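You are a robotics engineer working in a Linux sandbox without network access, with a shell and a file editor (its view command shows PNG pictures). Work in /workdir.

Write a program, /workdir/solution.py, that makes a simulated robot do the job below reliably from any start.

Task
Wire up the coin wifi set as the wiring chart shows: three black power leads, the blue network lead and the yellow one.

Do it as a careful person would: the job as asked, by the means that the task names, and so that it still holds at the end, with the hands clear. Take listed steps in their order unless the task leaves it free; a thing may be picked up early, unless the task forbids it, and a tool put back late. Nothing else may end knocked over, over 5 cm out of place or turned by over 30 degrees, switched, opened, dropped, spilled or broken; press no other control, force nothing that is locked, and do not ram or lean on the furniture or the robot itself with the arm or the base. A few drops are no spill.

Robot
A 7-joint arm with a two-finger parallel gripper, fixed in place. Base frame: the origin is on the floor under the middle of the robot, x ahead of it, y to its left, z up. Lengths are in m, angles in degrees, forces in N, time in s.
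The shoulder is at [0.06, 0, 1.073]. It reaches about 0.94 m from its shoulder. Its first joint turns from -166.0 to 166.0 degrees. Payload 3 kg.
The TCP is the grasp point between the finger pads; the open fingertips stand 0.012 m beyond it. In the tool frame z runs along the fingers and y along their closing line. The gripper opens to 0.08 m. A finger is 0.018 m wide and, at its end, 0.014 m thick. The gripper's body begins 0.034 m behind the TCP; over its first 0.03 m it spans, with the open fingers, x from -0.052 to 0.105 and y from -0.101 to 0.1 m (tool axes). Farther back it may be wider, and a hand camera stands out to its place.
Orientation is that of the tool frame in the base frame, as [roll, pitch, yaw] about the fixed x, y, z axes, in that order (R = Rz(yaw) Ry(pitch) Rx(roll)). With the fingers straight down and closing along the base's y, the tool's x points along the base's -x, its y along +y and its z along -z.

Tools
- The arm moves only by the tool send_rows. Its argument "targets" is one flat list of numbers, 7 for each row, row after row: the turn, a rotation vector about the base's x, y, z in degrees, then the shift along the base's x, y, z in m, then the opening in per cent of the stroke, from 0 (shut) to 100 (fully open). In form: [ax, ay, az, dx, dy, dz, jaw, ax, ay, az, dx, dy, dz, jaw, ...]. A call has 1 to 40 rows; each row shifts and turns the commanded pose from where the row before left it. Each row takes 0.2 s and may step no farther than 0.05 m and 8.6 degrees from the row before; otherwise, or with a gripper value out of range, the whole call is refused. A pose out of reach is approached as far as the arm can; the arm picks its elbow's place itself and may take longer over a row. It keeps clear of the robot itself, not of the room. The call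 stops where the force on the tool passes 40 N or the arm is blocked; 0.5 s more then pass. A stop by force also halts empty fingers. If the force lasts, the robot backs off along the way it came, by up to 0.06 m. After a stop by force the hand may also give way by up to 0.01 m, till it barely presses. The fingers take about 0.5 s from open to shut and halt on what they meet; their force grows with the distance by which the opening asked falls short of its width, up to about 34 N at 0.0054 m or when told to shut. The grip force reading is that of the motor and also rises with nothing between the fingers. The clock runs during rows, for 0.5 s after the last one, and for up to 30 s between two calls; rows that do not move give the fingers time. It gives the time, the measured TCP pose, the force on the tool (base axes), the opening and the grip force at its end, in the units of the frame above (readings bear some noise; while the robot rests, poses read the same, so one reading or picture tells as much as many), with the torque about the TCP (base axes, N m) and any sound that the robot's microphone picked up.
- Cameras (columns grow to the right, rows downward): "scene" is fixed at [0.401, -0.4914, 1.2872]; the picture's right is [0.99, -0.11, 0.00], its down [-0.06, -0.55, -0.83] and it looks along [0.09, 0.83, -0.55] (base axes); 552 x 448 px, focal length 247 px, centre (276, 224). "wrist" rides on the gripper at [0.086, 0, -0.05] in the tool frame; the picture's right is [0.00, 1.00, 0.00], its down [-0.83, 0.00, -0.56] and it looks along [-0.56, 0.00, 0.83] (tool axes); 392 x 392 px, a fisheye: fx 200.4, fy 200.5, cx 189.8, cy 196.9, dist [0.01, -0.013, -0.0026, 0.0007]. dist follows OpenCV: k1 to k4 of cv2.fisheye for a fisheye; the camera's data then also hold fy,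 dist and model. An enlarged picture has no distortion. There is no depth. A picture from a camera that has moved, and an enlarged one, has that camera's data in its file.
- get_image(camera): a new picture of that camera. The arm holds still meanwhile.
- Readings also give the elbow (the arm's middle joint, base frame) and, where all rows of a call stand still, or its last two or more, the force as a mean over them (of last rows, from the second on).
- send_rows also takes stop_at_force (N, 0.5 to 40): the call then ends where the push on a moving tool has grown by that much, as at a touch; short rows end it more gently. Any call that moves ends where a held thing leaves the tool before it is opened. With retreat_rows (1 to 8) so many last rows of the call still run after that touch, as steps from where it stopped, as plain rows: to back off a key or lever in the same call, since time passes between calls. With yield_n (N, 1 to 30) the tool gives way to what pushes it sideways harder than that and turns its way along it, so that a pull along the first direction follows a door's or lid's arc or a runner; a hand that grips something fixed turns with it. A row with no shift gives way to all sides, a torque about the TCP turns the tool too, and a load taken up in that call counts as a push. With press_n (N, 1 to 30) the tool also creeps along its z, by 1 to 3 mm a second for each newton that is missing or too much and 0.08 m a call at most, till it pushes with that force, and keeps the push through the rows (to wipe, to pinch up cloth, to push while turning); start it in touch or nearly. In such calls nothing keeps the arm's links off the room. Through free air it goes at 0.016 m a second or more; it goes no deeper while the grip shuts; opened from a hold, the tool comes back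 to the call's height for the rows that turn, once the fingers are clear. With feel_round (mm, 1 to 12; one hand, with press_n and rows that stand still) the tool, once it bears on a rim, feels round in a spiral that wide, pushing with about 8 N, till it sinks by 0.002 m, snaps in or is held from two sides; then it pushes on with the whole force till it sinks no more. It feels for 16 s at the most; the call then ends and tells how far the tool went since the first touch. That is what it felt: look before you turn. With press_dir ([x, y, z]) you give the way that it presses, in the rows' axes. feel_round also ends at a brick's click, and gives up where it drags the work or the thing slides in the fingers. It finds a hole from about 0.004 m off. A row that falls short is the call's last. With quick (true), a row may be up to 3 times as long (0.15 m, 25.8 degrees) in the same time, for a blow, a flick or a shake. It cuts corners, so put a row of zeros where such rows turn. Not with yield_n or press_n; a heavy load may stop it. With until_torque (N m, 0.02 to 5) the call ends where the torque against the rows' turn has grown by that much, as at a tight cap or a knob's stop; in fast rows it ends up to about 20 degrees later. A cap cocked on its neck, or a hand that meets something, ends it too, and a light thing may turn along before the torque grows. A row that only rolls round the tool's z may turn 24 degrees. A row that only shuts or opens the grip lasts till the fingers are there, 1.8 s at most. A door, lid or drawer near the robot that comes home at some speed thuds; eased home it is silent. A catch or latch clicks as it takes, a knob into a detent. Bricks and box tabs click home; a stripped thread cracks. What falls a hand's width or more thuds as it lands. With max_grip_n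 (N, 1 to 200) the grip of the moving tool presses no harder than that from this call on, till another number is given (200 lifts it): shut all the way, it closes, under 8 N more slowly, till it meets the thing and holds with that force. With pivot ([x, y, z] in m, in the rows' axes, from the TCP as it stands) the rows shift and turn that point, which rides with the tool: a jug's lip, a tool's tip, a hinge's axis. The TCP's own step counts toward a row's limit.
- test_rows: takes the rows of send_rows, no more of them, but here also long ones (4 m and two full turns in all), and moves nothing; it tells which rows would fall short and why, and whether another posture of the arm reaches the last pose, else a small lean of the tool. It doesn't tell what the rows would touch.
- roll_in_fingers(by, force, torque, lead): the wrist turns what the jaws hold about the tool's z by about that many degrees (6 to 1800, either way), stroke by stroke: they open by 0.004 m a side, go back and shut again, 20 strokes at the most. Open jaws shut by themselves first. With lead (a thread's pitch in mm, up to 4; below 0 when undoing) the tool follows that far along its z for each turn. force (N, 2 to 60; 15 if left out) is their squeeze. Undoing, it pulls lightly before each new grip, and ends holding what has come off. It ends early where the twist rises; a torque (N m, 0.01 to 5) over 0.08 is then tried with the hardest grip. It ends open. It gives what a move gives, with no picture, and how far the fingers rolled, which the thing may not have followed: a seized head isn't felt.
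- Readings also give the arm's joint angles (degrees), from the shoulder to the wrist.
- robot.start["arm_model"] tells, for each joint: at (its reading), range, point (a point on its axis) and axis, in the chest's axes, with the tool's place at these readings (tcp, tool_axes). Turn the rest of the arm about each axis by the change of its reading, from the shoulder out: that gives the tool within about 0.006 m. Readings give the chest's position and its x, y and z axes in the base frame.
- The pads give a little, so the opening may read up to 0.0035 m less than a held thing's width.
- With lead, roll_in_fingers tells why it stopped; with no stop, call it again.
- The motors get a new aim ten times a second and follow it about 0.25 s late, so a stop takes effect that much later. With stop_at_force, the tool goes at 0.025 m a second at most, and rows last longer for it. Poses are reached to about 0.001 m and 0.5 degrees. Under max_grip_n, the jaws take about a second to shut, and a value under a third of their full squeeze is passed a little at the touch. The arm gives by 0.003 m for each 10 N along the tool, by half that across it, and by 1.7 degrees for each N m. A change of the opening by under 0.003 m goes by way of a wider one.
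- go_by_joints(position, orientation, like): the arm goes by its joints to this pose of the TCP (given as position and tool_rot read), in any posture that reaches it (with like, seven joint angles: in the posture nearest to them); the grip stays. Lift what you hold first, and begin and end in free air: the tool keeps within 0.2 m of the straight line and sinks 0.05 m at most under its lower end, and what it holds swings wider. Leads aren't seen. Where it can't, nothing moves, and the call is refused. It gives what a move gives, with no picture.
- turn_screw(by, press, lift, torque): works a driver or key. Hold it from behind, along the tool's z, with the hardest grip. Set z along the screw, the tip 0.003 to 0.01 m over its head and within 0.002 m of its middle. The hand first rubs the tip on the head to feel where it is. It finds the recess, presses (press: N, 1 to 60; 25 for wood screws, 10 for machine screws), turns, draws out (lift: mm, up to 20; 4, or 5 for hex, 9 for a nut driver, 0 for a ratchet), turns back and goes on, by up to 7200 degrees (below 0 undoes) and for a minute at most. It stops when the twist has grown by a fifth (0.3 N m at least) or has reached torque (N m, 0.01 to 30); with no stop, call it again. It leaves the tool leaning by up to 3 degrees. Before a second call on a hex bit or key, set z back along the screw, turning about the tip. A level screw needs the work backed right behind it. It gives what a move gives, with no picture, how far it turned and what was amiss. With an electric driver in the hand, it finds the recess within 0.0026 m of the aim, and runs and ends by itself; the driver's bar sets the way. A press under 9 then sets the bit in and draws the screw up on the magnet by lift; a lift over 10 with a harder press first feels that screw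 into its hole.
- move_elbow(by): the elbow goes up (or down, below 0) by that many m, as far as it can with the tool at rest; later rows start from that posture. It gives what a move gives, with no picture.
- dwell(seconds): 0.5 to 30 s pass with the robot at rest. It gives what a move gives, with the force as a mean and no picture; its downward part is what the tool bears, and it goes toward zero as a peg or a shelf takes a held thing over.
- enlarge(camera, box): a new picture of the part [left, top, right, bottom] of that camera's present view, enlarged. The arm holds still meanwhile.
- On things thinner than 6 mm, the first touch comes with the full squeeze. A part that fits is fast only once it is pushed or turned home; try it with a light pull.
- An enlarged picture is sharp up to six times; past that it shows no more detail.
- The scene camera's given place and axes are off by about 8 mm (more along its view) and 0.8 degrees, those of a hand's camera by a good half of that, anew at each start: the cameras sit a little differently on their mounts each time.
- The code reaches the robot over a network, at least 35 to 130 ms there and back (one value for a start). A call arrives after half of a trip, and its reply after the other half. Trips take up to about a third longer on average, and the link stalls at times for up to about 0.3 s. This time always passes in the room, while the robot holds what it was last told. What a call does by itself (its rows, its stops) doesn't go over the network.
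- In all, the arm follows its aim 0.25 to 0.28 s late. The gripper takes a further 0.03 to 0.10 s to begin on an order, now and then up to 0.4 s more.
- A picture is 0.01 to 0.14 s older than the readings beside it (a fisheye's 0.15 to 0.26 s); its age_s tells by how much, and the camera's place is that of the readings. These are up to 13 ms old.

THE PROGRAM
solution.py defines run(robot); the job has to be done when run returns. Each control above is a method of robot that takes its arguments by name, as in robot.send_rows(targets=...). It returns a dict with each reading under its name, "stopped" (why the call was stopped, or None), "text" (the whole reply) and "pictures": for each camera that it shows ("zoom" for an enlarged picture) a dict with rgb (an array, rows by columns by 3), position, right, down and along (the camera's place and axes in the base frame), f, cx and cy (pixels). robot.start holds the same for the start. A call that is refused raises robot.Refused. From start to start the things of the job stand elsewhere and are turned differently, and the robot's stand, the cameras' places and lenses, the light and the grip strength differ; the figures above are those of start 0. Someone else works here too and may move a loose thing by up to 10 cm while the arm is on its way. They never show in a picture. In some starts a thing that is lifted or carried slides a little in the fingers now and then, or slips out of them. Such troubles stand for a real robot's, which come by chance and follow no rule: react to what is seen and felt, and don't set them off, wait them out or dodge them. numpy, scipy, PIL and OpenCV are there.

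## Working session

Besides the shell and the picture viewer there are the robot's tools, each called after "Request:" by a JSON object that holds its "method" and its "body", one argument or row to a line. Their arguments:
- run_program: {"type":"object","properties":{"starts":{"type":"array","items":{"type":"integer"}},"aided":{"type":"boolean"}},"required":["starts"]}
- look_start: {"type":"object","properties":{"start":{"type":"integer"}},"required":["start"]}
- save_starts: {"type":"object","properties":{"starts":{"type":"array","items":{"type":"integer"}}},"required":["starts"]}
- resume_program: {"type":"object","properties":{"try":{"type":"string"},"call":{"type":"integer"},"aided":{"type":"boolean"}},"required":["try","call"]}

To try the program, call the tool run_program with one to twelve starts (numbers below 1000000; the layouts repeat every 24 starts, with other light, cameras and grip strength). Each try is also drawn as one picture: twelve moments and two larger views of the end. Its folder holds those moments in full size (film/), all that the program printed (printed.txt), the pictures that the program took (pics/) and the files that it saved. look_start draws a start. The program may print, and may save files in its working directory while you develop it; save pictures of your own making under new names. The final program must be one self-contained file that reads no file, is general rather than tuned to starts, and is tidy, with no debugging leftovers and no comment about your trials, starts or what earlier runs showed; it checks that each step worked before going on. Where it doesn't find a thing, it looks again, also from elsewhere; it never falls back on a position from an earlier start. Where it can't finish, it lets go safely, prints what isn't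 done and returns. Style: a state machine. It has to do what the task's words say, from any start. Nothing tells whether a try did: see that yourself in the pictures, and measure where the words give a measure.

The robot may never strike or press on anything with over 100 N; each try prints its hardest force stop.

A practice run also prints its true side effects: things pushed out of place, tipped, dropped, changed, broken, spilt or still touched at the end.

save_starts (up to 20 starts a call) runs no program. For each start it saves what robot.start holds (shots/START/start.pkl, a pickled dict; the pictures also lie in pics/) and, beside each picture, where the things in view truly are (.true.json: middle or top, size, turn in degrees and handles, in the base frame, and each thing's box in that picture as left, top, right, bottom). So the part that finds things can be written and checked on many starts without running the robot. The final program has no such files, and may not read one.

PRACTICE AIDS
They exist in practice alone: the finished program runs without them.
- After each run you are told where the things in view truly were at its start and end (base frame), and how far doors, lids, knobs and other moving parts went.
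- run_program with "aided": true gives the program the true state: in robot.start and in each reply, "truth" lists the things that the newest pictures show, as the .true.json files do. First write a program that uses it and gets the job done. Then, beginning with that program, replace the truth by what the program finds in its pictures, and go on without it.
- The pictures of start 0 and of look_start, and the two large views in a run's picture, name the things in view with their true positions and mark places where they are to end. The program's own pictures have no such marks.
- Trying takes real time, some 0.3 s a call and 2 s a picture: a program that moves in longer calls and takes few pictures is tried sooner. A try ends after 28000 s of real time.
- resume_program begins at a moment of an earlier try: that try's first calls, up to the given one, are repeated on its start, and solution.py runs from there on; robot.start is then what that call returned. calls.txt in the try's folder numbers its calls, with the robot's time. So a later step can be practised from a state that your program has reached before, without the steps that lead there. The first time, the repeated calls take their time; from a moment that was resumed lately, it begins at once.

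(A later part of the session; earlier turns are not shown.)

View /workdir/v/a.png

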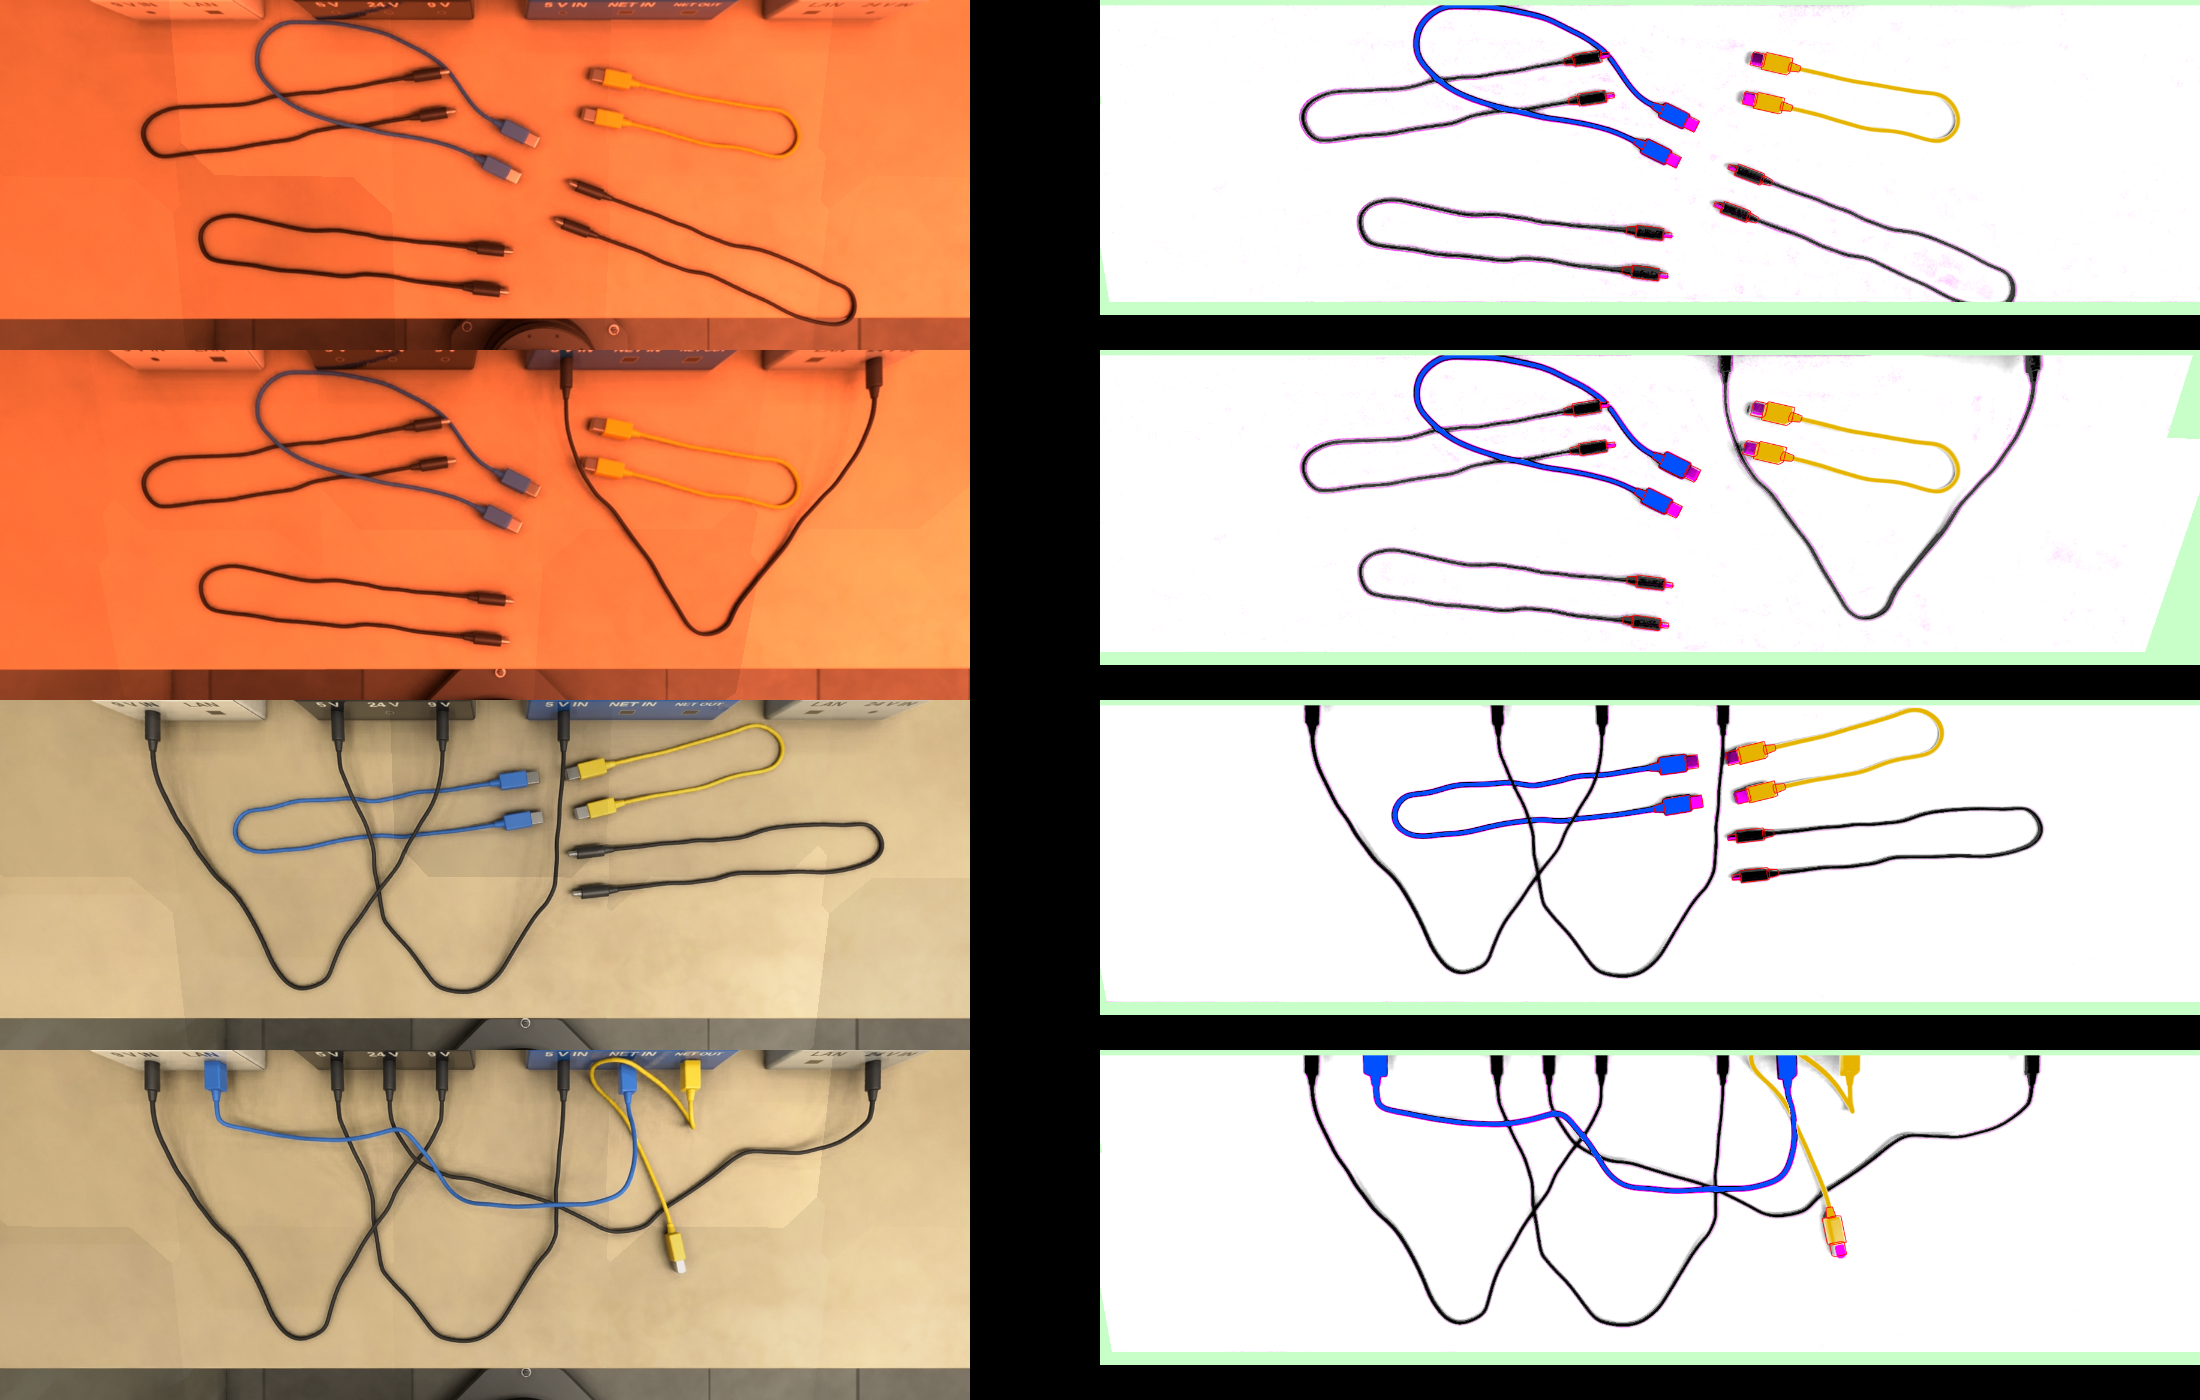

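```bash
cd /workdir && wc -l src/*.py && cat src/e_sheet.py
```

```text
  120 src/a_base.py
   68 src/b_coarse.py
  130 src/c_arm.py
  111 src/d_sockets.py
  207 src/e_sheet.py
  150 src/f_cables.py
  243 src/g_plan.py
  639 src/h_job.py
 1668 total


# ---------------------------------------------------------------- the table seen from above

TABLE_EDGE = -0.30      # the table's front edge in the row frame
CABLE_Z, PLUG_Z = 0.002, 0.006
SRGB_FOOT = 14          # with this added, light and colour cast merely scale a picture's values
WOOD = np.float32([175, 162, 128])      # the table in plain light, to which all pictures are brought


def over_wood(rgb, table, res):
    """A picture of the table divided by the bare wood's own colour and shading."""
    a = rgb.astype(np.float32) + SRGB_FOOT
    small = cv2.resize(np.dstack([a, table.astype(np.float32)]), None, fx=0.25, fy=0.25, interpolation=cv2.INTER_AREA)
    light, tint, wood = np.log(small[..., 1]), np.log(small[..., 1:3] / small[..., :1]), small[..., 3] > 0.99
    if wood.any():
        wood &= light > np.percentile(light[wood], 70) - 0.5
        wood &= abs(tint - np.median(tint[wood], axis=0)).max(2) < 0.10
    small *= (cv2.erode(wood.astype(np.float32), np.ones((3, 3))) + 1e-4 * wood)[..., None]
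    small = cv2.GaussianBlur(small, (0, 0), 0.002 / res) + 0.02 * cv2.GaussianBlur(small, (0, 0), 0.008 / res)
    small += 1e-4 * small.mean((0, 1)) + 1e-12
    bare = cv2.resize(small[..., :3] / small[..., 3:], a.shape[1::-1])
    a /= bare
    a[..., 0] = np.where(bare[..., 0] > 250 + SRGB_FOOT, a[..., :2].min(2), a[..., 0])      # where the wood's red is overexposed
    return np.maximum(1 - (1 - a) * (WOOD + SRGB_FOOT) / (WOOD + 3), 0.01)


class Sheet:
    """Enlarged pictures from one place, laid on the table in the row frame and sorted by colour."""

    def __init__(self, views, row, lo, hi, res):
        self.lo, self.res, self.eye = np.array(lo, float), res, row.local(views[0].p)
        self.shape = tuple(int(n) for n in np.ceil((np.array(hi) - lo) / res))
        x = self.lo[0] + np.arange(self.shape[0])[:, None] * res
        table = ((x > TABLE_EDGE + 0.003) & (x < -0.001)).astype(np.float32)
        total, weight = np.zeros(self.shape + (3,), np.float32), np.zeros(self.shape, np.float32)
        for view in views:
            lens = np.array([[view.f, 0, view.cx - 0.5], [0, view.fy, view.cy - 0.5], [0, 0, 1]])
            H = lens @ view.R.T @ np.c_[row.R[:, 1] * res, row.R[:, 0] * res, row.world([*lo, CABLE_Z]) - view.p]
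            fade = np.outer(*(ramp(np.minimum(np.arange(n), np.arange(n)[::-1]), 1, 25) for n in view.rgb.shape[:2]))
            rgb, inside = (cv2.warpPerspective(image, H, self.shape[::-1], flags=cv2.INTER_LINEAR | cv2.WARP_INVERSE_MAP)
                           for image in (view.rgb, fade.astype(np.float32)))
            inside *= table
            left, top, width, height = cv2.boundingRect((inside > 0).view(np.uint8))
            if min(width, height) > 24:
                part = np.s_[top:top + height, left:left + width]
                total[part] += inside[part][..., None] * over_wood(rgb[part], inside[part] > 0, res)
                weight[part] += inside[part]
        self.seen = (weight > 0).astype(np.float32)
        r, g, b = cv2.split((total + 1e-9) / (weight[..., None] + 1e-9))
        cool, warm = ramp(b / r, 1.7, 2.3), (r + g) / 2 - b
        blue, yellow = ramp(b - r, 0.1, 0.5) * cool, ramp(warm, 0.15, 0.55)
        dark, grey = ramp(g, 0.8, 0.45), ramp(b / r, 1.02, 1.22)
        plain = 1 - np.maximum(cool, ramp(warm, 0.1, 0.3))
        black = plain * np.max([dark * (0.35 + 0.65 * grey), ramp(b / r, 1.15, 1.3) * ramp(r, 0.9, 0.6),
                                0.75 * ramp(g, 0.42, 0.32)], axis=0)
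        self.ink = {"black": black, "blue": blue, "yellow": yellow}
        self.signed = {name: (ink - 0.5) * self.seen for name, ink in self.ink.items()}
        self.metal = np.maximum(grey * ramp(b, 0.45, 0.7), ramp(np.minimum(r, b), 1.1, 1.3)) * (1 - yellow)
        self.by_blue = cv2.dilate(blue, self.disc(0.02))        # here shadows on the wood are tinted and look like things
        sheen = self.by_blue * ramp(cv2.erode(g, self.disc(0.0015)), 0.35, 0.45)
        self.thing = np.maximum(np.maximum(black, self.metal) * (1 - sheen), np.maximum(blue, yellow))

    def disc(self, size):
        return cv2.getStructuringElement(cv2.MORPH_ELLIPSE, (int(size / self.res) | 1,) * 2)

    def place(self, index):
        return self.lo + np.asarray(index) * self.res

    def flat(self, points):
        """Where points in the room show on the sheet (x, y)."""
        points = np.asarray(points, float)
        return self.eye[:2] + (points - self.eye)[..., :2] * (self.eye[2] - CABLE_Z) / (self.eye[2] - points[..., 2:])

    def lift(self, xy, z):
        """The point at height z that shows at xy."""
        return np.r_[self.eye[:2] + (xy - self.eye[:2]) * (self.eye[2] - z) / (self.eye[2] - CABLE_Z), z]

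    def at(self, layer, xy):
        """Values of a layer at a 2-D grid of places."""
        k = ((xy - self.lo) / self.res).astype(np.float32)
        return cv2.remap(layer, k[..., 1], k[..., 0], cv2.INTER_LINEAR)


# ---------------------------------------------------------------- plugs

def barrel(x0, r0, x1, r1):
    t = np.arange(12) * np.pi / 6
    return np.vstack([np.c_[np.full(12, x), r * np.cos(t), r * np.sin(t)] for x, r in ((x0, r0), (x1, r1))])


def block(x0, x1, y, z):
    return box_edges(x0, x1, -y, y, -z, z, n=2)


# Each kind's tip, body and boot about the plug's middle, with x towards the tip.
SHAPES = {
    "power": (barrel(0.0135, 0.0027, 0.022, 0.0025), barrel(-0.0135, 0.006, 0.0135, 0.006),
              barrel(-0.023, 0.003, -0.0135, 0.0044)),
    "net": (block(0.013, 0.025, 0.0058, 0.004), block(-0.013, 0.013, 0.0073, 0.0056),
            barrel(-0.023, 0.003, -0.013, 0.0044)),
}
KIND = {"black": "power", "blue": "net", "yellow": "net"}
HALF_WIDTH = {"power": 0.006, "net": 0.0075}


class Plug:
    """A plug's middle and the way that its tip points, in the row frame."""

    def __init__(self, colour, p, yaw, score=0.0):
        self.colour, self.kind, self.p, self.yaw, self.score = colour, KIND[colour], np.array(p, float), wrap(yaw), score

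    def parts(self):
        return [self.p + shape @ turn(UP, self.yaw).T for shape in SHAPES[self.kind]]

    def axis(self, back=0.013, ahead=0.013):
        return self.p + np.linspace(-back, ahead, 9)[:, None] * heading(self.yaw)

    def rear(self):
        return self.p - 0.023 * heading(self.yaw)

    def offset(self, other):
        """How far the ends of two plugs lie from each other."""
        return np.linalg.norm(self.axis() - other.axis(), axis=1).max()


def stencil(sheet, plug):
    """Masks of a plug's tip, its coloured part and the rim round it as the sheet shows them, along its own axes."""
    half = np.round(np.array([0.036, 0.019]) / sheet.res).astype(int)
    masks = []
    for part in plug.parts():
        k = (sheet.flat(part) - sheet.flat(plug.p)) @ turn(UP, plug.yaw)[:2, :2] / sheet.res + half
        fine = np.zeros(3 * (2 * half + 1), np.uint8)
        cv2.fillConvexPoly(fine, cv2.convexHull(np.round(3 * k[:, ::-1] + 1).astype(np.int32)), 1)
        masks.append(cv2.resize(fine.astype(np.float32), None, fx=1 / 3, fy=1 / 3, interpolation=cv2.INTER_AREA))
    tip, body, boot = masks
    solid = np.maximum(body, boot)
    away = cv2.distanceTransform((np.maximum(solid, tip) < 0.5).astype(np.uint8), cv2.DIST_L2, 3) * sheet.res
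    u, v = (np.indices(tip.shape) - half[:, None, None]) * sheet.res
    rim = (away < 0.0035) * (1 - np.maximum(solid, tip)) * (u > u[boot > 0.5].min() + 0.001)
    return tip * (1 - solid), solid, rim.astype(np.float32), u, v


def fit_plug(sheet, plug, reach=0.008, swing=18):
    """The plug moved to where its outline fits the sheet best, with a score from 0 to about 1."""
    for shift, angles in ((reach, np.arange(-swing, swing + 1, 6)), (0.003, np.arange(-4, 5, 1.0))):
        tip, solid, rim, u, v = stencil(sheet, plug)
        middle, n = sheet.flat(plug.p), int(shift / sheet.res)
        grid = (np.dstack(np.indices(np.add(tip.shape, 2 * n))) - np.array(tip.shape) // 2 - n) * sheet.res
        fits = []
        for angle in angles:
            xy = middle + grid @ turn(UP, plug.yaw + angle)[:2, :2].T
            fit = cv2.matchTemplate(sheet.at(sheet.signed[plug.colour], xy), solid - 0.9 * rim, cv2.TM_CCORR) / solid.sum()
            if plug.kind == "power":
                fit += 0.2 * cv2.matchTemplate(sheet.at(sheet.metal, xy), tip / tip.sum(), cv2.TM_CCORR)
            fits.append(fit)
        fits = np.array(fits)
        weight = np.maximum(fits - fits.max() + 0.01, 0)
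        a, i, j = ndimage.center_of_mass(weight)
        yaw = plug.yaw + np.interp(a, np.arange(len(angles)), angles)
        middle = middle + turn(UP, yaw)[:2, :2] @ (np.array([i, j]) - n) * sheet.res
        plug = Plug(plug.colour, sheet.lift(middle, plug.p[2]), yaw)
    xy = middle + np.dstack([u, v]) @ turn(UP, plug.yaw)[:2, :2].T
    colour, metal, seen = (sheet.at(layer, xy) for layer in (sheet.ink[plug.colour], sheet.metal, sheet.seen))

    def share(layer, mask):
        return float((layer * mask).sum() / ((mask * (0.2 + 0.8 * seen)).sum() + 1e-6))

    flanks = [share(colour, solid * (side * v > 0.003) * (end * u > 0)) for side in (-1, 1) for end in (-1, 1)]
    around, ahead = (share(ramp(colour, 0.4, 0.7), mask) for mask in (rim, rim * (u > 0.014)))
    plug.score = (0.6 * share(colour, solid) + 0.4 * np.sort(flanks)[:2].mean() + 0.3 * share(colour, solid * (u < -0.017))
                  + 0.5 * min(share(metal, tip), 0.4) + 0.15 * ramp(around, 0.02, 0) - 0.6 * around - 0.3 * ahead - 0.5)
    return plug


def depth_in_socket(sheet, plug):
    """How far ahead of a seated plug's place the shoulder of its body shows; below 0 it stands out."""
    u, v = np.meshgrid(np.arange(0, -0.024, -0.0003), np.arange(-0.012, 0.0121, 0.0003))
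    ink = sheet.at(sheet.ink[plug.colour], sheet.flat(plug.p + np.dstack([u, v, 0 * u])))
    width = ramp(ink, 0.4, 0.8).sum(0) * 0.0003
    narrow = (width < np.median(width[5:30]) - 0.002) & (u[0] < -0.007)
    return 0.013 + np.r_[u[0, narrow], -0.024][0]


def find_plugs(sheet, colour, count, taken=()):
    """Up to count loose plugs of a colour, the clearest first; taken are plugs already known."""
    step = 0.002 / sheet.res
    ink = cv2.resize(sheet.ink[colour], None, fx=1 / step, fy=1 / step, interpolation=cv2.INTER_AREA)
    grid, width = (np.dstack(np.indices((17, 17))) - 8) * 0.002, HALF_WIDTH[KIND[colour]]
    best, way = np.zeros_like(ink), np.zeros_like(ink)
    for yaw in range(0, 180, 15):
        u, v = abs(grid @ turn(UP, yaw)[:2, :2]).transpose(2, 0, 1)
        core = ramp(u, 0.014, 0.012) * ramp(v, width + 0.0005, width - 0.0015)
        rim = ramp(u, 0.014, 0.012) * ramp(abs(v - width - 0.003), 0.003, 0.001)
        fit = cv2.filter2D(ink, -1, (core / core.sum() - 0.5 * rim / rim.sum()).astype(np.float32))
        way[fit > best], best = yaw, np.maximum(best, fit)
    peaks = np.argwhere((best == cv2.dilate(best, np.ones((5, 5)))) & (best > 0.4))
    fits = []
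    for i, j in sorted(peaks, key=lambda k: -best[tuple(k)])[:2 * count + len(taken) + 4]:
        p = sheet.lift(sheet.place((np.array([i, j]) + 0.5) * step), PLUG_Z)
        fits += [fit_plug(sheet, Plug(colour, p, way[i, j] + flip)) for flip in (0, 180)]
    found = []
    for plug in sorted(fits, key=lambda f: -f.score):
        others = [sheet.flat(other.axis(0.02, 0.016)) for other in (*taken, *found)]
        if plug.score > 0.31 and all(cKDTree(o).query(sheet.flat(plug.axis(0.008, 0.008)))[0].min() > 0.007 for o in others):
            found.append(plug)
    return found[:count]
```

```bash
cd /workdir && cat src/h_job.py
```

```text
# ---------------------------------------------------------------- the job

# The wiring chart: the two sockets of each lead, by its colour.
CHART = {"black": [("hub 24 V", "aerial 24 V"), ("hub 9 V", "modem 9 V"), ("hub 5 V", "timer 5 V")],
         "blue": [("modem LAN", "timer NET IN")], "yellow": [("timer NET OUT", "aerial LAN")]}
TRIES = 20                  # for each lead
HOME = -0.0135              # a plug's middle when it is fully in
CARRY_Z = 0.06
AHEAD = np.array([1.0, 0.0, 0.0])
LEANS = [(0, 0), (5, 0), (9, 0), (13, 0), (14, 8), (16, 12), (20, 14)]      # pitch and roll of the hand at ever farther sockets
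SEATED_GRIP = np.array([0.004, 0, -0.007])      # from the TCP to the middle of a plug that is gripped in its socket

# Camera place and hand pitch for a look over the whole table.
LOOKOUTS = [((-0.15, 0.12, 0.45), -26), ((-0.21, 0.19, 0.45), -19), ((-0.19, 0.05, 0.45), -21)]

# Camera place, hand angles and devices for the pictures that fix the row and the camera's mount.
SURVEY = [((-0.20, 0.33, 0.17), (0, 15, 0), ("modem", "hub")), ((-0.15, 0.28, 0.19), (40, -15, 0), ("modem",)),
          ((-0.15, 0.28, 0.17), (-45, 0, 10), ("hub",)), ((-0.17, 0.10, 0.12), (0, 20, -15), ("hub", "timer")),
          ((-0.17, -0.06, 0.22), (30, -15, 0), ("timer",)), ((-0.17, -0.10, 0.15), (-25, 10, 15), ("timer", "aerial"))]


def seated(colour, socket):
    return Plug(colour, socket_place(socket) + HOME * AHEAD, 0, 1.0)


def other_end(socket):
    return next(b if a == socket else a for wires in CHART.values() for a, b in wires if socket in (a, b))


def shut_in(plug, socket):
    """Whether a plug in the socket would hang over this one."""
    return plug.p[0] > -0.1 and abs(plug.p[1] - SOCKETS[socket][1]) < 0.035


def peril(plug):
    """From 0 to 2: how surely a plug and its half of the lead would slide over the table's edge if left alone."""
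    return ramp(fold([plug])[0], TABLE_EDGE + 0.01, TABLE_EDGE - 0.01) * (1 + ramp(plug.p[0], TABLE_EDGE + 0.1, TABLE_EDGE + 0.02))


class Step:
    """One thing to do with a lead: the state that begins it, the plug, its mate and where the plug is to go."""

    def __init__(self, cost, state, plug, mate, grasp, socket=None):
        self.cost, self.state, self.plug, self.mate, self.grasp, self.socket = cost, state, plug, mate, grasp, socket
        self.fold = fold([plug])            # what the cable swings about
        self.askew = False                  # whether a network plug turned out not to lie flat
        self.droop = 0                      # how far the tip of a power plug is taken to point down in the fingers
        self.line = None                    # the course of a lead that is pinched
        self.landing = None                 # where the mate is to lie if the lead is hoisted
        self.shunned = np.zeros((0, 2))     # places that the plug has to keep away from


class Job:
    """A state machine: each state is a method that returns the next one, or None at the end."""

    def __init__(self, robot):
        self.arm, self.pairing = Arm(robot), Pairing()
        self.plugged, self.loose = {}, []           # plugs by their socket, and those on the table
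        self.doubtful, self.felt = [], []           # sockets to be checked by touch, and those that were
        self.depths = {}                            # how deep the plugs showed in their sockets once they were home
        self.failures, self.pinches = [], []        # plugs that could not be taken, and spots that were pinched
        self.unplugged, self.straightened = [], set()       # sockets that were emptied again, and leads just pulled straight
        self.tries, self.idle_looks = {wire: 0 for wires in CHART.values() for wire in wires}, 0
        self.sheet = self.step = self.held = None

    # ------------------------------------------------ helpers

    def room(self):
        return Room(self.plugged.values())

    def plugs(self):
        return [*self.plugged.values(), *self.loose]

    def pairs(self, colour):
        """The two plugs of each lead of a colour; None stands for one that isn't seen."""
        if colour == "black":
            return self.pairing.pairs()
        return [([plug for plug in self.plugs() if plug.colour == colour] + [None, None])[:2]]

    def mate(self, plug):
        return next((a if b is plug else b for a, b in self.pairs(plug.colour) if plug in (a, b)), None)

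    def empty(self, wire):
        return [socket for socket in wire if socket not in self.plugged]

    def pose_at(self, socket, held=SEATED_GRIP):
        """The hand's place and angles with a plug in the socket: upright, or leaning towards the shoulder to reach it."""
        p = socket_place(socket) + HOME * AHEAD
        side = np.sign(p[1] - self.arm.frame.local(SHOULDER)[1]) * (SOCKETS[socket][0] == "power")
        for pitch, roll in LEANS:
            angles = np.array([0, pitch, side * roll], float)
            if self.arm.reaches(p - SEATED_GRIP, angles):
                break
        return p - turn(AHEAD, angles[2]) @ held, angles

    def pitch_at(self, socket):
        return self.pose_at(socket)[1][1]

    def has_crept(self, socket):
        """Whether a pull on its cable has drawn a plug out a little since it was pushed home."""
        depth = depth_in_socket(self.sheet, self.plugged[socket])
        self.depths[socket] = min(max(self.depths.get(socket, depth), depth), 0)
        return depth < self.depths[socket] - 0.0014

    def has_failed(self, plug):
        """How often a plug could not be taken from where it lies."""
        return sum(old.offset(plug) < 0.01 for old in self.failures)

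    def plan_grasp(self, plug, pitch=0.0):
        grasp = plan_grasp(self.sheet, relief(self.sheet, plug, self.plugs()), self.room(), self.arm, plug, pitch)
        if grasp:
            grasp.cost += REMEDY_COST * self.has_failed(plug)
        return grasp

    def plan_pinch(self, plug, mate):
        """A step that moves a plug by its cable, pinched as near to the plug as the fingers have room; or None."""
        line, heights = course(self.sheet, plug, mate, self.plugs()), relief(self.sheet, plug, self.plugs())
        colour, room, best = (plug or mate).colour, self.room(), None
        for k in range(int((PLUG_LENGTH + 0.018) / STRIDE), min(len(line) - 4, int(0.75 * CABLE_LENGTH[colour] / STRIDE))):
            cost = 15 * (k * STRIDE - PLUG_LENGTH) + 3 * sum(np.linalg.norm(line[k] - old) < 0.02 for old in self.pinches)
            if not best or PINCH_COST[KIND[colour]] + cost < best.grasp.cost:
                grasp = pinch_at(self.sheet, heights, room, self.arm, colour, line[k], bearing(line[k - 3] - line[k + 3]))
                if grasp:
                    grasp.cost += cost
                    best = Step(0.9, self.pinch, plug or Plug(colour, np.r_[line[8], PLUG_Z], 0), mate, grasp)
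                    best.line = line
        return best

    def plan_landing(self, step, plug, pivot, radius, margin=0.06, reach=0.72, taut=False):
        """Where a plug is best laid down in this step, out of the way of the leads that come before its own."""
        shunned = [step.shunned]
        for colour in itertools.takewhile(plug.colour.__ne__, CHART):
            for a, b in filter(self.empty, CHART[colour]):
                shunned += [np.linspace(stub(a), stub(b), 20) - [out, 0] for out in (0.02, 0.06, 0.1)]
        tethers = [(self.arm.frame.local(SHOULDER), 0, reach)]
        if taut:
            tethers.append((pivot, radius - 0.005, radius + 0.005))
        elif step.mate in self.plugged.values():
            tethers.append((step.mate.p, 0, CABLE_LENGTH[plug.colour] - 0.02))
        others = [p for p in self.loose if p is not step.plug and (p is not step.mate or plug is step.plug)]
        heights = relief(self.sheet, step.plug, self.plugs())
        return plan_landing(self.sheet, heights, plug, pivot, radius, margin, tethers, others, np.vstack(shunned))

    def plan_hoist(self, step):
        """The step, made to lift the whole lead by its plug and lay it out afresh."""
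        length, near = CABLE_LENGTH[step.plug.colour], Plug(step.plug.colour, np.r_[stub(other_end(step.socket)), PLUG_Z], 0)
        pivot, margin = stub(step.socket) - [0.06, 0], 0.12 if near.kind == "power" else 0.08
        step.landing = self.plan_landing(step, near, pivot, 0.82 * length, margin, min(1.15 - length, 0.72))
        step.cost = 0.1 * (step.grasp.cost - step.landing.score)
        return step

    def plan_unplug(self, plug, mate):
        socket = next(name for name, inside in self.plugged.items() if inside is plug)
        grasp = Grasp(7 + 3 * self.unplugged.count(socket), *self.pose_at(socket), 2 * HALF_WIDTH[plug.kind] + 0.01)
        return Step(0, self.unplug, plug, mate, grasp, socket)

    def travel(self, p, angles, height=0.085, arch=0.0, step=0.035, **options):
        arm = self.arm
        angles = np.r_[arm.wrist_yaw(p, angles[0]), angles[1:]]
        for _ in range(3):
            stops = self.room().route((arm.p, arm.angles), (p, angles), arm.opening, height, arch)
            if arm.send(arm.rows(stops, step), **options) or arm.stopped:
                break
            arm.move(np.r_[min(arm.p[0], -0.1), arm.p[1], max(arm.p[2], 0.13)], (arm.angles[0], 0, 0), stop_at_force=5)
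            if arm.p[2] > 0.08:
                arm.relax()
        return not arm.stopped and np.linalg.norm(arm.p - p) < 0.01

    def carry_to(self, p, yaw, **options):
        """Take what is held there in an arch, so that its cable swings over the other leads."""
        angles, arch = (yaw, self.step.grasp.angles[1], 0), 0.2 * CABLE_LENGTH[self.step.plug.colour]
        return self.travel(p, angles, CARRY_Z, arch, 0.02, **options)

    def point_camera(self, place, angles):
        self.travel(np.array(place) - hand_axes(*angles) @ CAMERA, angles)
        if self.arm.p[2] > 0.3:
            self.arm.relax()
        return self.arm.look()

    def close_up(self, grasp):
        """A sheet of the table round a grasp, seen from just above it."""
        arm, room, angles = self.arm, self.room(), np.array([grasp.angles[0], 0, 0])
        arm.opening = grasp.opening
        for ahead in (0.045, 0.02, 0.0):
            p = np.r_[(grasp.p + ahead * heading(angles[0]))[:2], 0.085]
            if room.lowest(p, angles, arm.opening) < 0.07:
                break
        self.travel(p, angles)
        view = arm.zoom(arm.look(), np.r_[grasp.p[:2], PLUG_Z] + block(-0.05, 0.05, 0.05, 0) @ turn(UP, angles[0]).T)
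        return Sheet([view], arm.frame, grasp.p[:2] - 0.07, grasp.p[:2] + 0.07, 0.0004)

    def come_down(self, grasp):
        """Lower the open fingers into a grasp; False if something is in the way."""
        arm, above = self.arm, grasp.p + 0.014 * UP
        arm.opening, angles = grasp.opening, np.r_[arm.wrist_yaw(above, grasp.angles[0]), grasp.angles[1:]]
        if not (self.travel(above + 0.012 * UP, angles, height=0.07) and arm.settle(above, angles)):
            return False
        if abs(arm.angles - angles).max() > 3:
            return False
        if arm.move(grasp.p, angles, step=0.0012, stop_at_force=3) and np.linalg.norm(grasp.p - arm.p) > 0.0006:
            arm.move(grasp.p, angles, stop_at_force=3)
        reached = arm.p[2] < grasp.top
        if reached and (arm.stopped or arm.force[2] > 2):
            arm.move(arm.p + 0.0007 * UP)
        return reached

    def shut_on_plug(self):
        """Shut lightly, and squeeze only if the plug alone is between the fingers."""
        arm, step = self.arm, self.step
        arm.grip(0, 8)
        widest = 0.0132 if step.plug.kind == "power" else 0.0162 if step.grasp.cost > 1 else 0.019
        if 0.009 < arm.gap < widest:
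            arm.grip(0)
        step.askew = step.plug.kind == "net" and not 0.0126 < arm.gap < 0.0158
        return 0.009 < arm.gap < widest

    def shed(self):
        """Tip the held plug's tail down, so that a cable that lies across it slides off."""
        arm, sign = self.arm, -1 if self.step.grasp.backwards else 1
        p = np.r_[min(arm.p[0], -0.1), arm.p[1], 0.12]
        if self.travel(p, (np.clip(arm.angles[0], *(arm.wrist_middle(p) + np.array([-130, 130]))), 0, 0), CARRY_Z, step=0.015):
            for pitch in (55, 40, 25):
                tipped, level = (arm.angles[0], sign * pitch, 0), (arm.angles[0], 0, 0)
                room = arm.reaches(p, tipped) and self.room().lowest(p, tipped, arm.gap) < p[2] - 0.01
                if room and arm.can_follow([(p, tipped), (p, level)]):
                    arm.move(p, tipped)
                    arm.rest(1.0)
                    arm.move(p, level)
                    break

    def holding(self):
        return self.arm.gap > 0.007

    def let_go(self, opening):
        """Open so far, rise clear of the devices and open fully, so that nothing rides along."""
        arm = self.arm
        arm.grip(opening)
        arm.move(np.r_[arm.p[:2], max(arm.p[2], 0.075)], step=0.012)
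        arm.grip(STROKE)

    # ------------------------------------------------ finding things

    def find_devices(self):
        arm = self.arm
        views = [View(picture) for picture in arm.reply["pictures"].values()]
        arm.move(np.r_[arm.p[:2], 1.1])
        for way in (45, 0, -45, 20, 80, None):
            row, misfit = find_row(views)
            if misfit < 0.7:
                arm.move(row.world([-0.2, 0.1, 0.35]), (row.yaw, 0, 0))
                row, misfit = find_row([arm.look()])
                if misfit < 0.45:
                    arm.work_in(row)
                    return self.survey
            if way is not None:
                arm.move(0.4 * heading(way) + 1.15 * UP, (way, 15, 0))
                views = [arm.look()]
        print("The coin wifi set was not found.")
        return self.finish

    def survey(self):
        arm, sightings = self.arm, []
        for nearer in (0.0, 0.02, -0.02):
            for place, angles, devices in SURVEY:
                wide = self.point_camera(place + nearer * UP, angles)
                for device in devices:
                    expected = {name: socket_place(name) for name in SOCKETS if name.startswith(device)}
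                    view = arm.zoom(wide, np.vstack([p + block(0, 0, 0.025, 0.02) for p in expected.values()]))
                    sightings += [(view, *found) for found in find_sockets(view, arm.frame, expected, 0.025).items()]
            if len(sightings) >= 10:
                row, arm.mount, miss = adjust(sightings, arm.frame)
                arm.work_in(row)
                if len({name.split()[0] for (_, name, _), m in zip(sightings, miss) if m < 0.6}) >= 3 and np.median(miss) < 0.5:
                    return self.scan
        print("The sockets were not found.")
        return self.finish

    def scan(self):
        """Look over the whole table, from another place each time that a look has led to nothing."""
        arm, (place, pitch) = self.arm, LOOKOUTS[self.idle_looks % len(LOOKOUTS)]
< truncated lines 283-355 >
..._pinch(*end) for end in ends] + unplugs
            remedies = [step for step in remedies if step and step.grasp.cost < limit]
            if remedies:
                step = min(remedies, key=lambda step: step.grasp.cost)
                return [self.plan_hoist(step) if step.socket else step]
        steps = []
        for (plug, mate), socket in itertools.product(ends, self.empty(wire)):
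            if grasps.get(plug) and grasps[plug].cost <= limit and (mate or self.idle_looks):
                pitch = self.pitch_at(socket)
                grasp = self.plan_grasp(plug, pitch) if pitch else None
                if not grasp or grasp.cost > limit + 1:
                    grasp = grasps[plug]
                cost = 0.15 * grasp.cost + 0.7 * (grasp.angles[1] < pitch) + self.harm(plug, mate, socket)
                step = Step(cost, self.make_way, plug, mate, grasp, socket)
                stuck = not mate or mate in grasps and mate.p[0] > -0.1 and (
                    not grasps[mate] or grasps[mate].cost > 8 or shut_in(mate, socket))
                steps.append(self.plan_hoist(step) if stuck else step)
        return steps

    def harm(self, plug, mate, socket):
        """How much plugging this in would cover or drag the plugs that are still loose."""
        leg = Leg([p for p in (plug, mate) if p in self.loose], socket)
        legs, cost = [leg], 0.0
        if mate in self.loose:
            legs.append(Leg([plug, mate], other_end(socket)))
            cost += 1.5 * leg.covers(mate) + 15 * leg.pull + 0.5 * (leg.swing(plug) > leg.swing(mate))
            cost += 5 * (mate.p[0] - plug.p[0]) + 4 * max(peril(mate) - max(peril(plug), 1.4), 0)
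        for leg, p in itertools.product(legs, (p for p in self.loose if p not in (plug, mate))):
            cost += 1.5 * leg.covers(p) + 0.5 * leg.covers(p, 0.27) if p.colour == plug.colour else 0.4 * leg.covers(p)
        return cost

    def make_way(self):
        """First lay a plug of another lead aside, if the next step would leave that lead with no end to take it by."""
        step = self.step
        for colour in CHART:
            for pair in self.pairs(colour):
                ends = sorted((plug for plug in pair if plug in self.loose), key=lambda plug: plug.p[0])
                if step.plug in pair or not any(shut_in(plug, step.socket) for plug in ends):
                    continue
                grasps = {plug: grasp for plug in ends for grasp in [self.plan_grasp(plug)] if grasp and grasp.cost < 8}
                if grasps and all(shut_in(plug, step.socket) for plug in grasps):
                    plug = min(grasps, key=lambda plug: grasps[plug].cost)
                    self.step = Step(0, None, plug, self.mate(plug), grasps[plug])
                    self.step.shunned = Leg([step.plug], step.socket).line
                    return self.approach
        return self.approach

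    # ------------------------------------------------ bringing a plug into the open

    def pinch(self):
        """Look at the cable from close by, and pinch it lightly."""
        arm, step = self.arm, self.step
        self.pinches.append(step.grasp.p[:2])
        sheet, flip = self.close_up(step.grasp), 180 * step.grasp.backwards
        xy, yaw = fit_cable(sheet, step.plug.colour, step.grasp.p[:2], step.grasp.angles[0] - flip)
        grasp = pinch_at(sheet, relief(sheet, None, []), self.room(), arm, step.plug.colour, xy, yaw)
        if not grasp:
            return self.choose
        step.grasp = grasp
        if self.come_down(grasp):
            arm.grip(0.002)
            if 0.0024 < arm.gap < 0.005:
                return self.shift
        self.let_go(0.016)
        return self.scan

    def shift(self):
        """Draw the plug out backwards and up, and lay it on a free place."""
        arm, step, line = self.arm, self.step, self.step.line
        k = np.linalg.norm(line - arm.p[:2], axis=1).argmin()
        ahead, pivot, yaw = k * STRIDE - PLUG_LENGTH / 2, line[:k + 60][-1], arm.angles[0] - 180 * step.grasp.backwards
        laid = self.plan_landing(step, step.plug, pivot, ahead + np.linalg.norm(line[k] - pivot))
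        angles, end = (laid.yaw + 180 * step.grasp.backwards, 0, 0), laid.p - ahead * heading(laid.yaw) + 0.011 * UP
        top = np.r_[(laid.p - min(ahead, 0.05) * heading(laid.yaw))[:2], 0.04 + 0.9 * min(ahead, 0.3)]
        if step.mate in self.plugged.values():
            held, leash = step.mate.rear(), CABLE_LENGTH[step.plug.colour] - ahead - 0.02
            top, end = (held + (p - held) * min(leash / np.linalg.norm(p - held), 1) for p in (top, end))
        back = arm.p - 0.035 * heading(yaw) + 0.035 * UP
        back[0] = min(back[0], max(arm.p[0], -0.11))
        done = (arm.move(back, step=0.005, stop_at_force=5) and self.travel(top, angles, top[2], step=0.01, stop_at_force=5)
                and self.room().free([(arm.p, arm.angles), (end, arm.angles)], arm.opening)
                and arm.move(end, step=0.01, stop_at_force=4))
        if not done:
            arm.move(np.r_[arm.p[:2], max(0.02, self.room().lowest(arm.p, arm.angles, 0.02))], step=0.01, stop_at_force=4)
        self.pairing.moved(step.plug, laid if done else None)
        self.let_go(0.016)
        return self.scan

    # ------------------------------------------------ moving a plug by its body

    def approach(self):
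        """Look at the plug again from close by, and plan its grasp from that."""
        step, plug = self.step, self.step.plug
        sheet = self.close_up(step.grasp)
        seen = fit_plug(sheet, plug, 0.011, 12)
        if seen.score < 0.3 or seen.offset(plug) > 0.013:
            self.failures.append(plug)
            return self.scan
        others = [Plug(p.colour, p.p + seen.p - plug.p, p.yaw) for p in self.plugs() if p is not plug]
        grasp = plan_grasp(sheet, relief(sheet, seen, [seen, *others]), self.room(), self.arm, seen, step.grasp.angles[1])
        if not grasp or grasp.cost > max(step.grasp.cost + 3, REMEDY_COST):
            self.failures.append(plug)
            return self.choose
        plug.p, plug.yaw, step.grasp = seen.p, seen.yaw, grasp
        return self.take

    def take(self):
        arm, step, plug = self.arm, self.step, self.step.plug
        self.pairing.moved(plug, plug)
        if not (self.come_down(step.grasp) and self.shut_on_plug()):
            return self.give_up
        ready = step.socket and not step.grasp.backwards
        if ready and step.askew:
            if step.mate in self.plugged.values():
                self.straightened ^= {plug.colour}
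                if plug.colour not in self.straightened:
                    self.let_go(step.grasp.opening)
                    self.step = self.plan_hoist(self.plan_unplug(step.mate, plug))
                    return self.unplug
            elif not self.has_failed(plug):
                return self.give_up
        self.held = np.array([(plug.p - arm.p) @ heading(plug.yaw), 0, (plug.p[2] - arm.p[2]) / heading(arm.angles[2])[0]])
        arm.move(np.r_[arm.p[:2], 0.035], step=0.006)
        if lies_across(self.sheet, relief(self.sheet, plug, self.plugs()), plug, -0.09, -0.012):
            self.shed()
        if not self.holding():
            return self.give_up
        if ready and step.askew:
            return self.straighten if step.mate in self.plugged.values() else self.hoist
        if ready and step.grasp.angles[1] >= self.pitch_at(step.socket):
            return self.hoist if step.landing else self.carry
        return self.lay_down

    def give_up(self):
        """Leave the plug where it lies, and think the less of that grasp."""
        self.failures.append(self.step.plug)
        self.let_go(self.step.grasp.opening)
        return self.scan

    def unplug(self):
        """Draw a plug out of its socket, since that is the wrong one or since its mate can't be reached."""
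        arm, step, self.held = self.arm, self.step, SEATED_GRIP
        socket = self.plan_unplug(step.plug, step.mate).socket
        self.unplugged.append(socket)
        if not (self.come_down(step.grasp) and self.shut_on_plug() and arm.move(np.r_[-0.05, arm.p[1:]], step=0.002)):
            self.let_go(step.grasp.opening)
            return self.scan
        del self.plugged[socket]
        arm.heard = arm.heard.replace("pop", "", 1)
        return self.hoist if step.landing else self.lay_down

    def hoist(self):
        """Lift the plug until its whole lead hangs free, and trail that out so that the mate lies flat on a free place."""
        arm, step, length = self.arm, self.step, CABLE_LENGTH[self.step.plug.colour]
        landing, height = step.landing or self.plan_hoist(step).landing, length + 0.06
        foot, end = np.array([-0.17, np.clip(arm.p[1], -0.2, 0.3), 0.14]), landing.p - 0.8 * length * heading(landing.yaw)
        end = np.array([min(end[0], -0.12), end[1], 0.55 * height])
        yaw = wrap(landing.yaw + 180)
        yaw -= 90 * np.sign(yaw) * step.askew
        if not (self.carry_to(foot, yaw) and arm.move(np.r_[foot[:2], height], stop_at_force=5) and self.holding()):
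            arm.move(foot, step=0.02)
            return self.lay_down
        arm.move(np.r_[(landing.p + 0.06 * heading(yaw))[:2], height], step=0.012)
        arm.rest(3.0)
        arm.move(end, step=0.012)
        self.pairing.moved(step.mate, landing)
        step.fold = (landing.p + end)[:2] / 2
        return self.carry if self.holding() and not step.askew else self.lay_down

    def straighten(self):
        """Pull the lead straight from its plugged end, so that its own twist rolls the plug flat once it is let go."""
        arm, step, length = self.arm, self.step, CABLE_LENGTH[self.step.plug.colour] + 0.02
        step.fold = step.mate.rear()[:2]
        yaw = self.plan_landing(step, step.plug, step.fold, length, margin=0.05, taut=True).yaw
        slack, taut = (np.r_[step.fold, 0.05] + (length - less) * heading(yaw) for less in (0.1, 0.03))
        if not (self.carry_to(slack, yaw, stop_at_force=6) and arm.move(taut, step=0.005, stop_at_force=3)):
            return self.lay_down
        arm.press(heading(yaw), 2.5, 35)
        arm.move(np.r_[(arm.p - 0.008 * heading(yaw))[:2], 0.026], step=0.003, stop_at_force=4)
        self.let_go(0.03)
        return self.scan

    def carry(self):
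        arm, (before, angles) = self.arm, self.pose_at(self.step.socket, self.held + 0.02 * AHEAD)
        angles[1] = min(angles[1] + self.step.droop, 27)
        if self.carry_to(np.r_[-0.075, before[1], CARRY_Z], 0):
            if arm.move(before, angles, step=0.008) and arm.settle(before, angles) and self.holding():
                return self.insert
        return self.lay_down

    def insert(self):
        """Push the plug in, feeling for the hole if need be, until it snaps home."""
        arm, snaps = self.arm, self.arm.heard.count("snap")
        arm.move(arm.p + 0.027 * AHEAD, step=0.0015, stop_at_force=16)
        for spiral in (4, 7):
            if arm.heard.count("snap") == snaps and self.holding():
                arm.press(AHEAD, 18, 10, feel_round=spiral)
        return self.try_hold if arm.heard.count("snap") > snaps else self.withdraw

    def try_hold(self):
        """A plug that is home stands a light pull."""
        arm, x = self.arm, self.arm.p[0]
        arm.press(-AHEAD, 3, 5)
        if arm.p[0] < x - 0.005 or not self.holding():
            return self.withdraw
        arm.move(arm.p + 0.008 * AHEAD, step=0.001, stop_at_force=14)
        return self.leave_in

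    def withdraw(self):
        """Back off. A kink may have held a power plug's tail up on the table, so that one is tried again with its tip raised."""
        self.arm.move(np.r_[-0.05, self.arm.p[1:]], step=0.005)
        if not self.holding():
            return self.leave_in
        if self.step.plug.kind == "power" and not self.step.droop:
            self.step.droop, self.held = 20, self.held + [0.0015, 0, 0.004]
            return self.carry
        return self.lay_down

    def leave_in(self):
        """Leave the plug in its socket; one that has slipped from the fingers there is to be felt for."""
        step = self.step
        self.plugged[step.socket] = seated(step.plug.colour, step.socket)
        self.pairing.moved(step.plug, self.plugged[step.socket])
        self.depths.pop(step.socket, None)
        if not self.holding():
            self.doubtful.append(step.socket)
        self.let_go(2 * HALF_WIDTH[step.plug.kind] + 0.008)
        return self.check_socket if self.doubtful else self.scan

    def lay_down(self):
        """Put the plug on a free place, from where it can be taken afresh."""
        arm, step, plug, flip = self.arm, self.step, self.step.plug, 180 * self.step.grasp.backwards
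        if self.holding():
            plug.p = np.r_[arm.p[:2], PLUG_Z]
            laid = self.plan_landing(step, plug, step.fold, np.linalg.norm(plug.p[:2] - step.fold))
            self.carry_to(laid.p + 0.03 * UP, laid.yaw + flip)
        if self.holding():
            arm.move(np.r_[arm.p[:2], PLUG_Z + 0.001 - self.held[2]], step=0.002, stop_at_force=3)
        self.pairing.moved(plug, Plug(plug.colour, np.r_[arm.p[:2], PLUG_Z], arm.angles[0] + flip) if self.holding() else None)
        self.let_go(0.024)
        return self.scan

    def check_socket(self):
        """Feel for a plug that may have been pulled out, and push it home if it is there."""
        arm, plug, self.held = self.arm, self.plugged[self.doubtful.pop()], SEATED_GRIP
        step = self.step = self.plan_unplug(plug, self.mate(plug))
        self.felt.append(step.socket)
        del self.plugged[step.socket]
        reached = self.come_down(step.grasp)
        if reached and self.shut_on_plug():
            if step.socket not in self.depths:
                return self.insert
            arm.press(AHEAD, 18, 10, feel_round=4)
            return self.try_hold
        if not reached or self.holding():
            self.plugged[step.socket] = plug
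        else:
            self.pairing.moved(plug, None)
        self.let_go(step.grasp.opening)
        return self.check_socket if self.doubtful else self.scan

    def break_off(self):
        """Put down whatever is held, and get clear of it."""
        arm = self.arm
        if arm.opening < 0.005:
            arm.move(np.r_[min(arm.p[0], -0.1), arm.p[1:]], step=0.005)
            arm.move(np.r_[arm.p[:2], 0.02], (arm.angles[0], 0, 0), stop_at_force=3)
        self.let_go(0.024)
        return self.finish

    def finish(self):
        for colour, wires in CHART.items():
            for a, b in filter(self.empty, wires):
                print(f"Not done: the {colour} lead from {a} to {b}.")


def run(robot):
    job = Job(robot)
    state = job.find_devices
    while state:
        try:
            state = state()
        except robot.Refused as refusal:
            print("The robot refused a call:", refusal)
            state = job.finish if state == job.break_off else job.break_off
```

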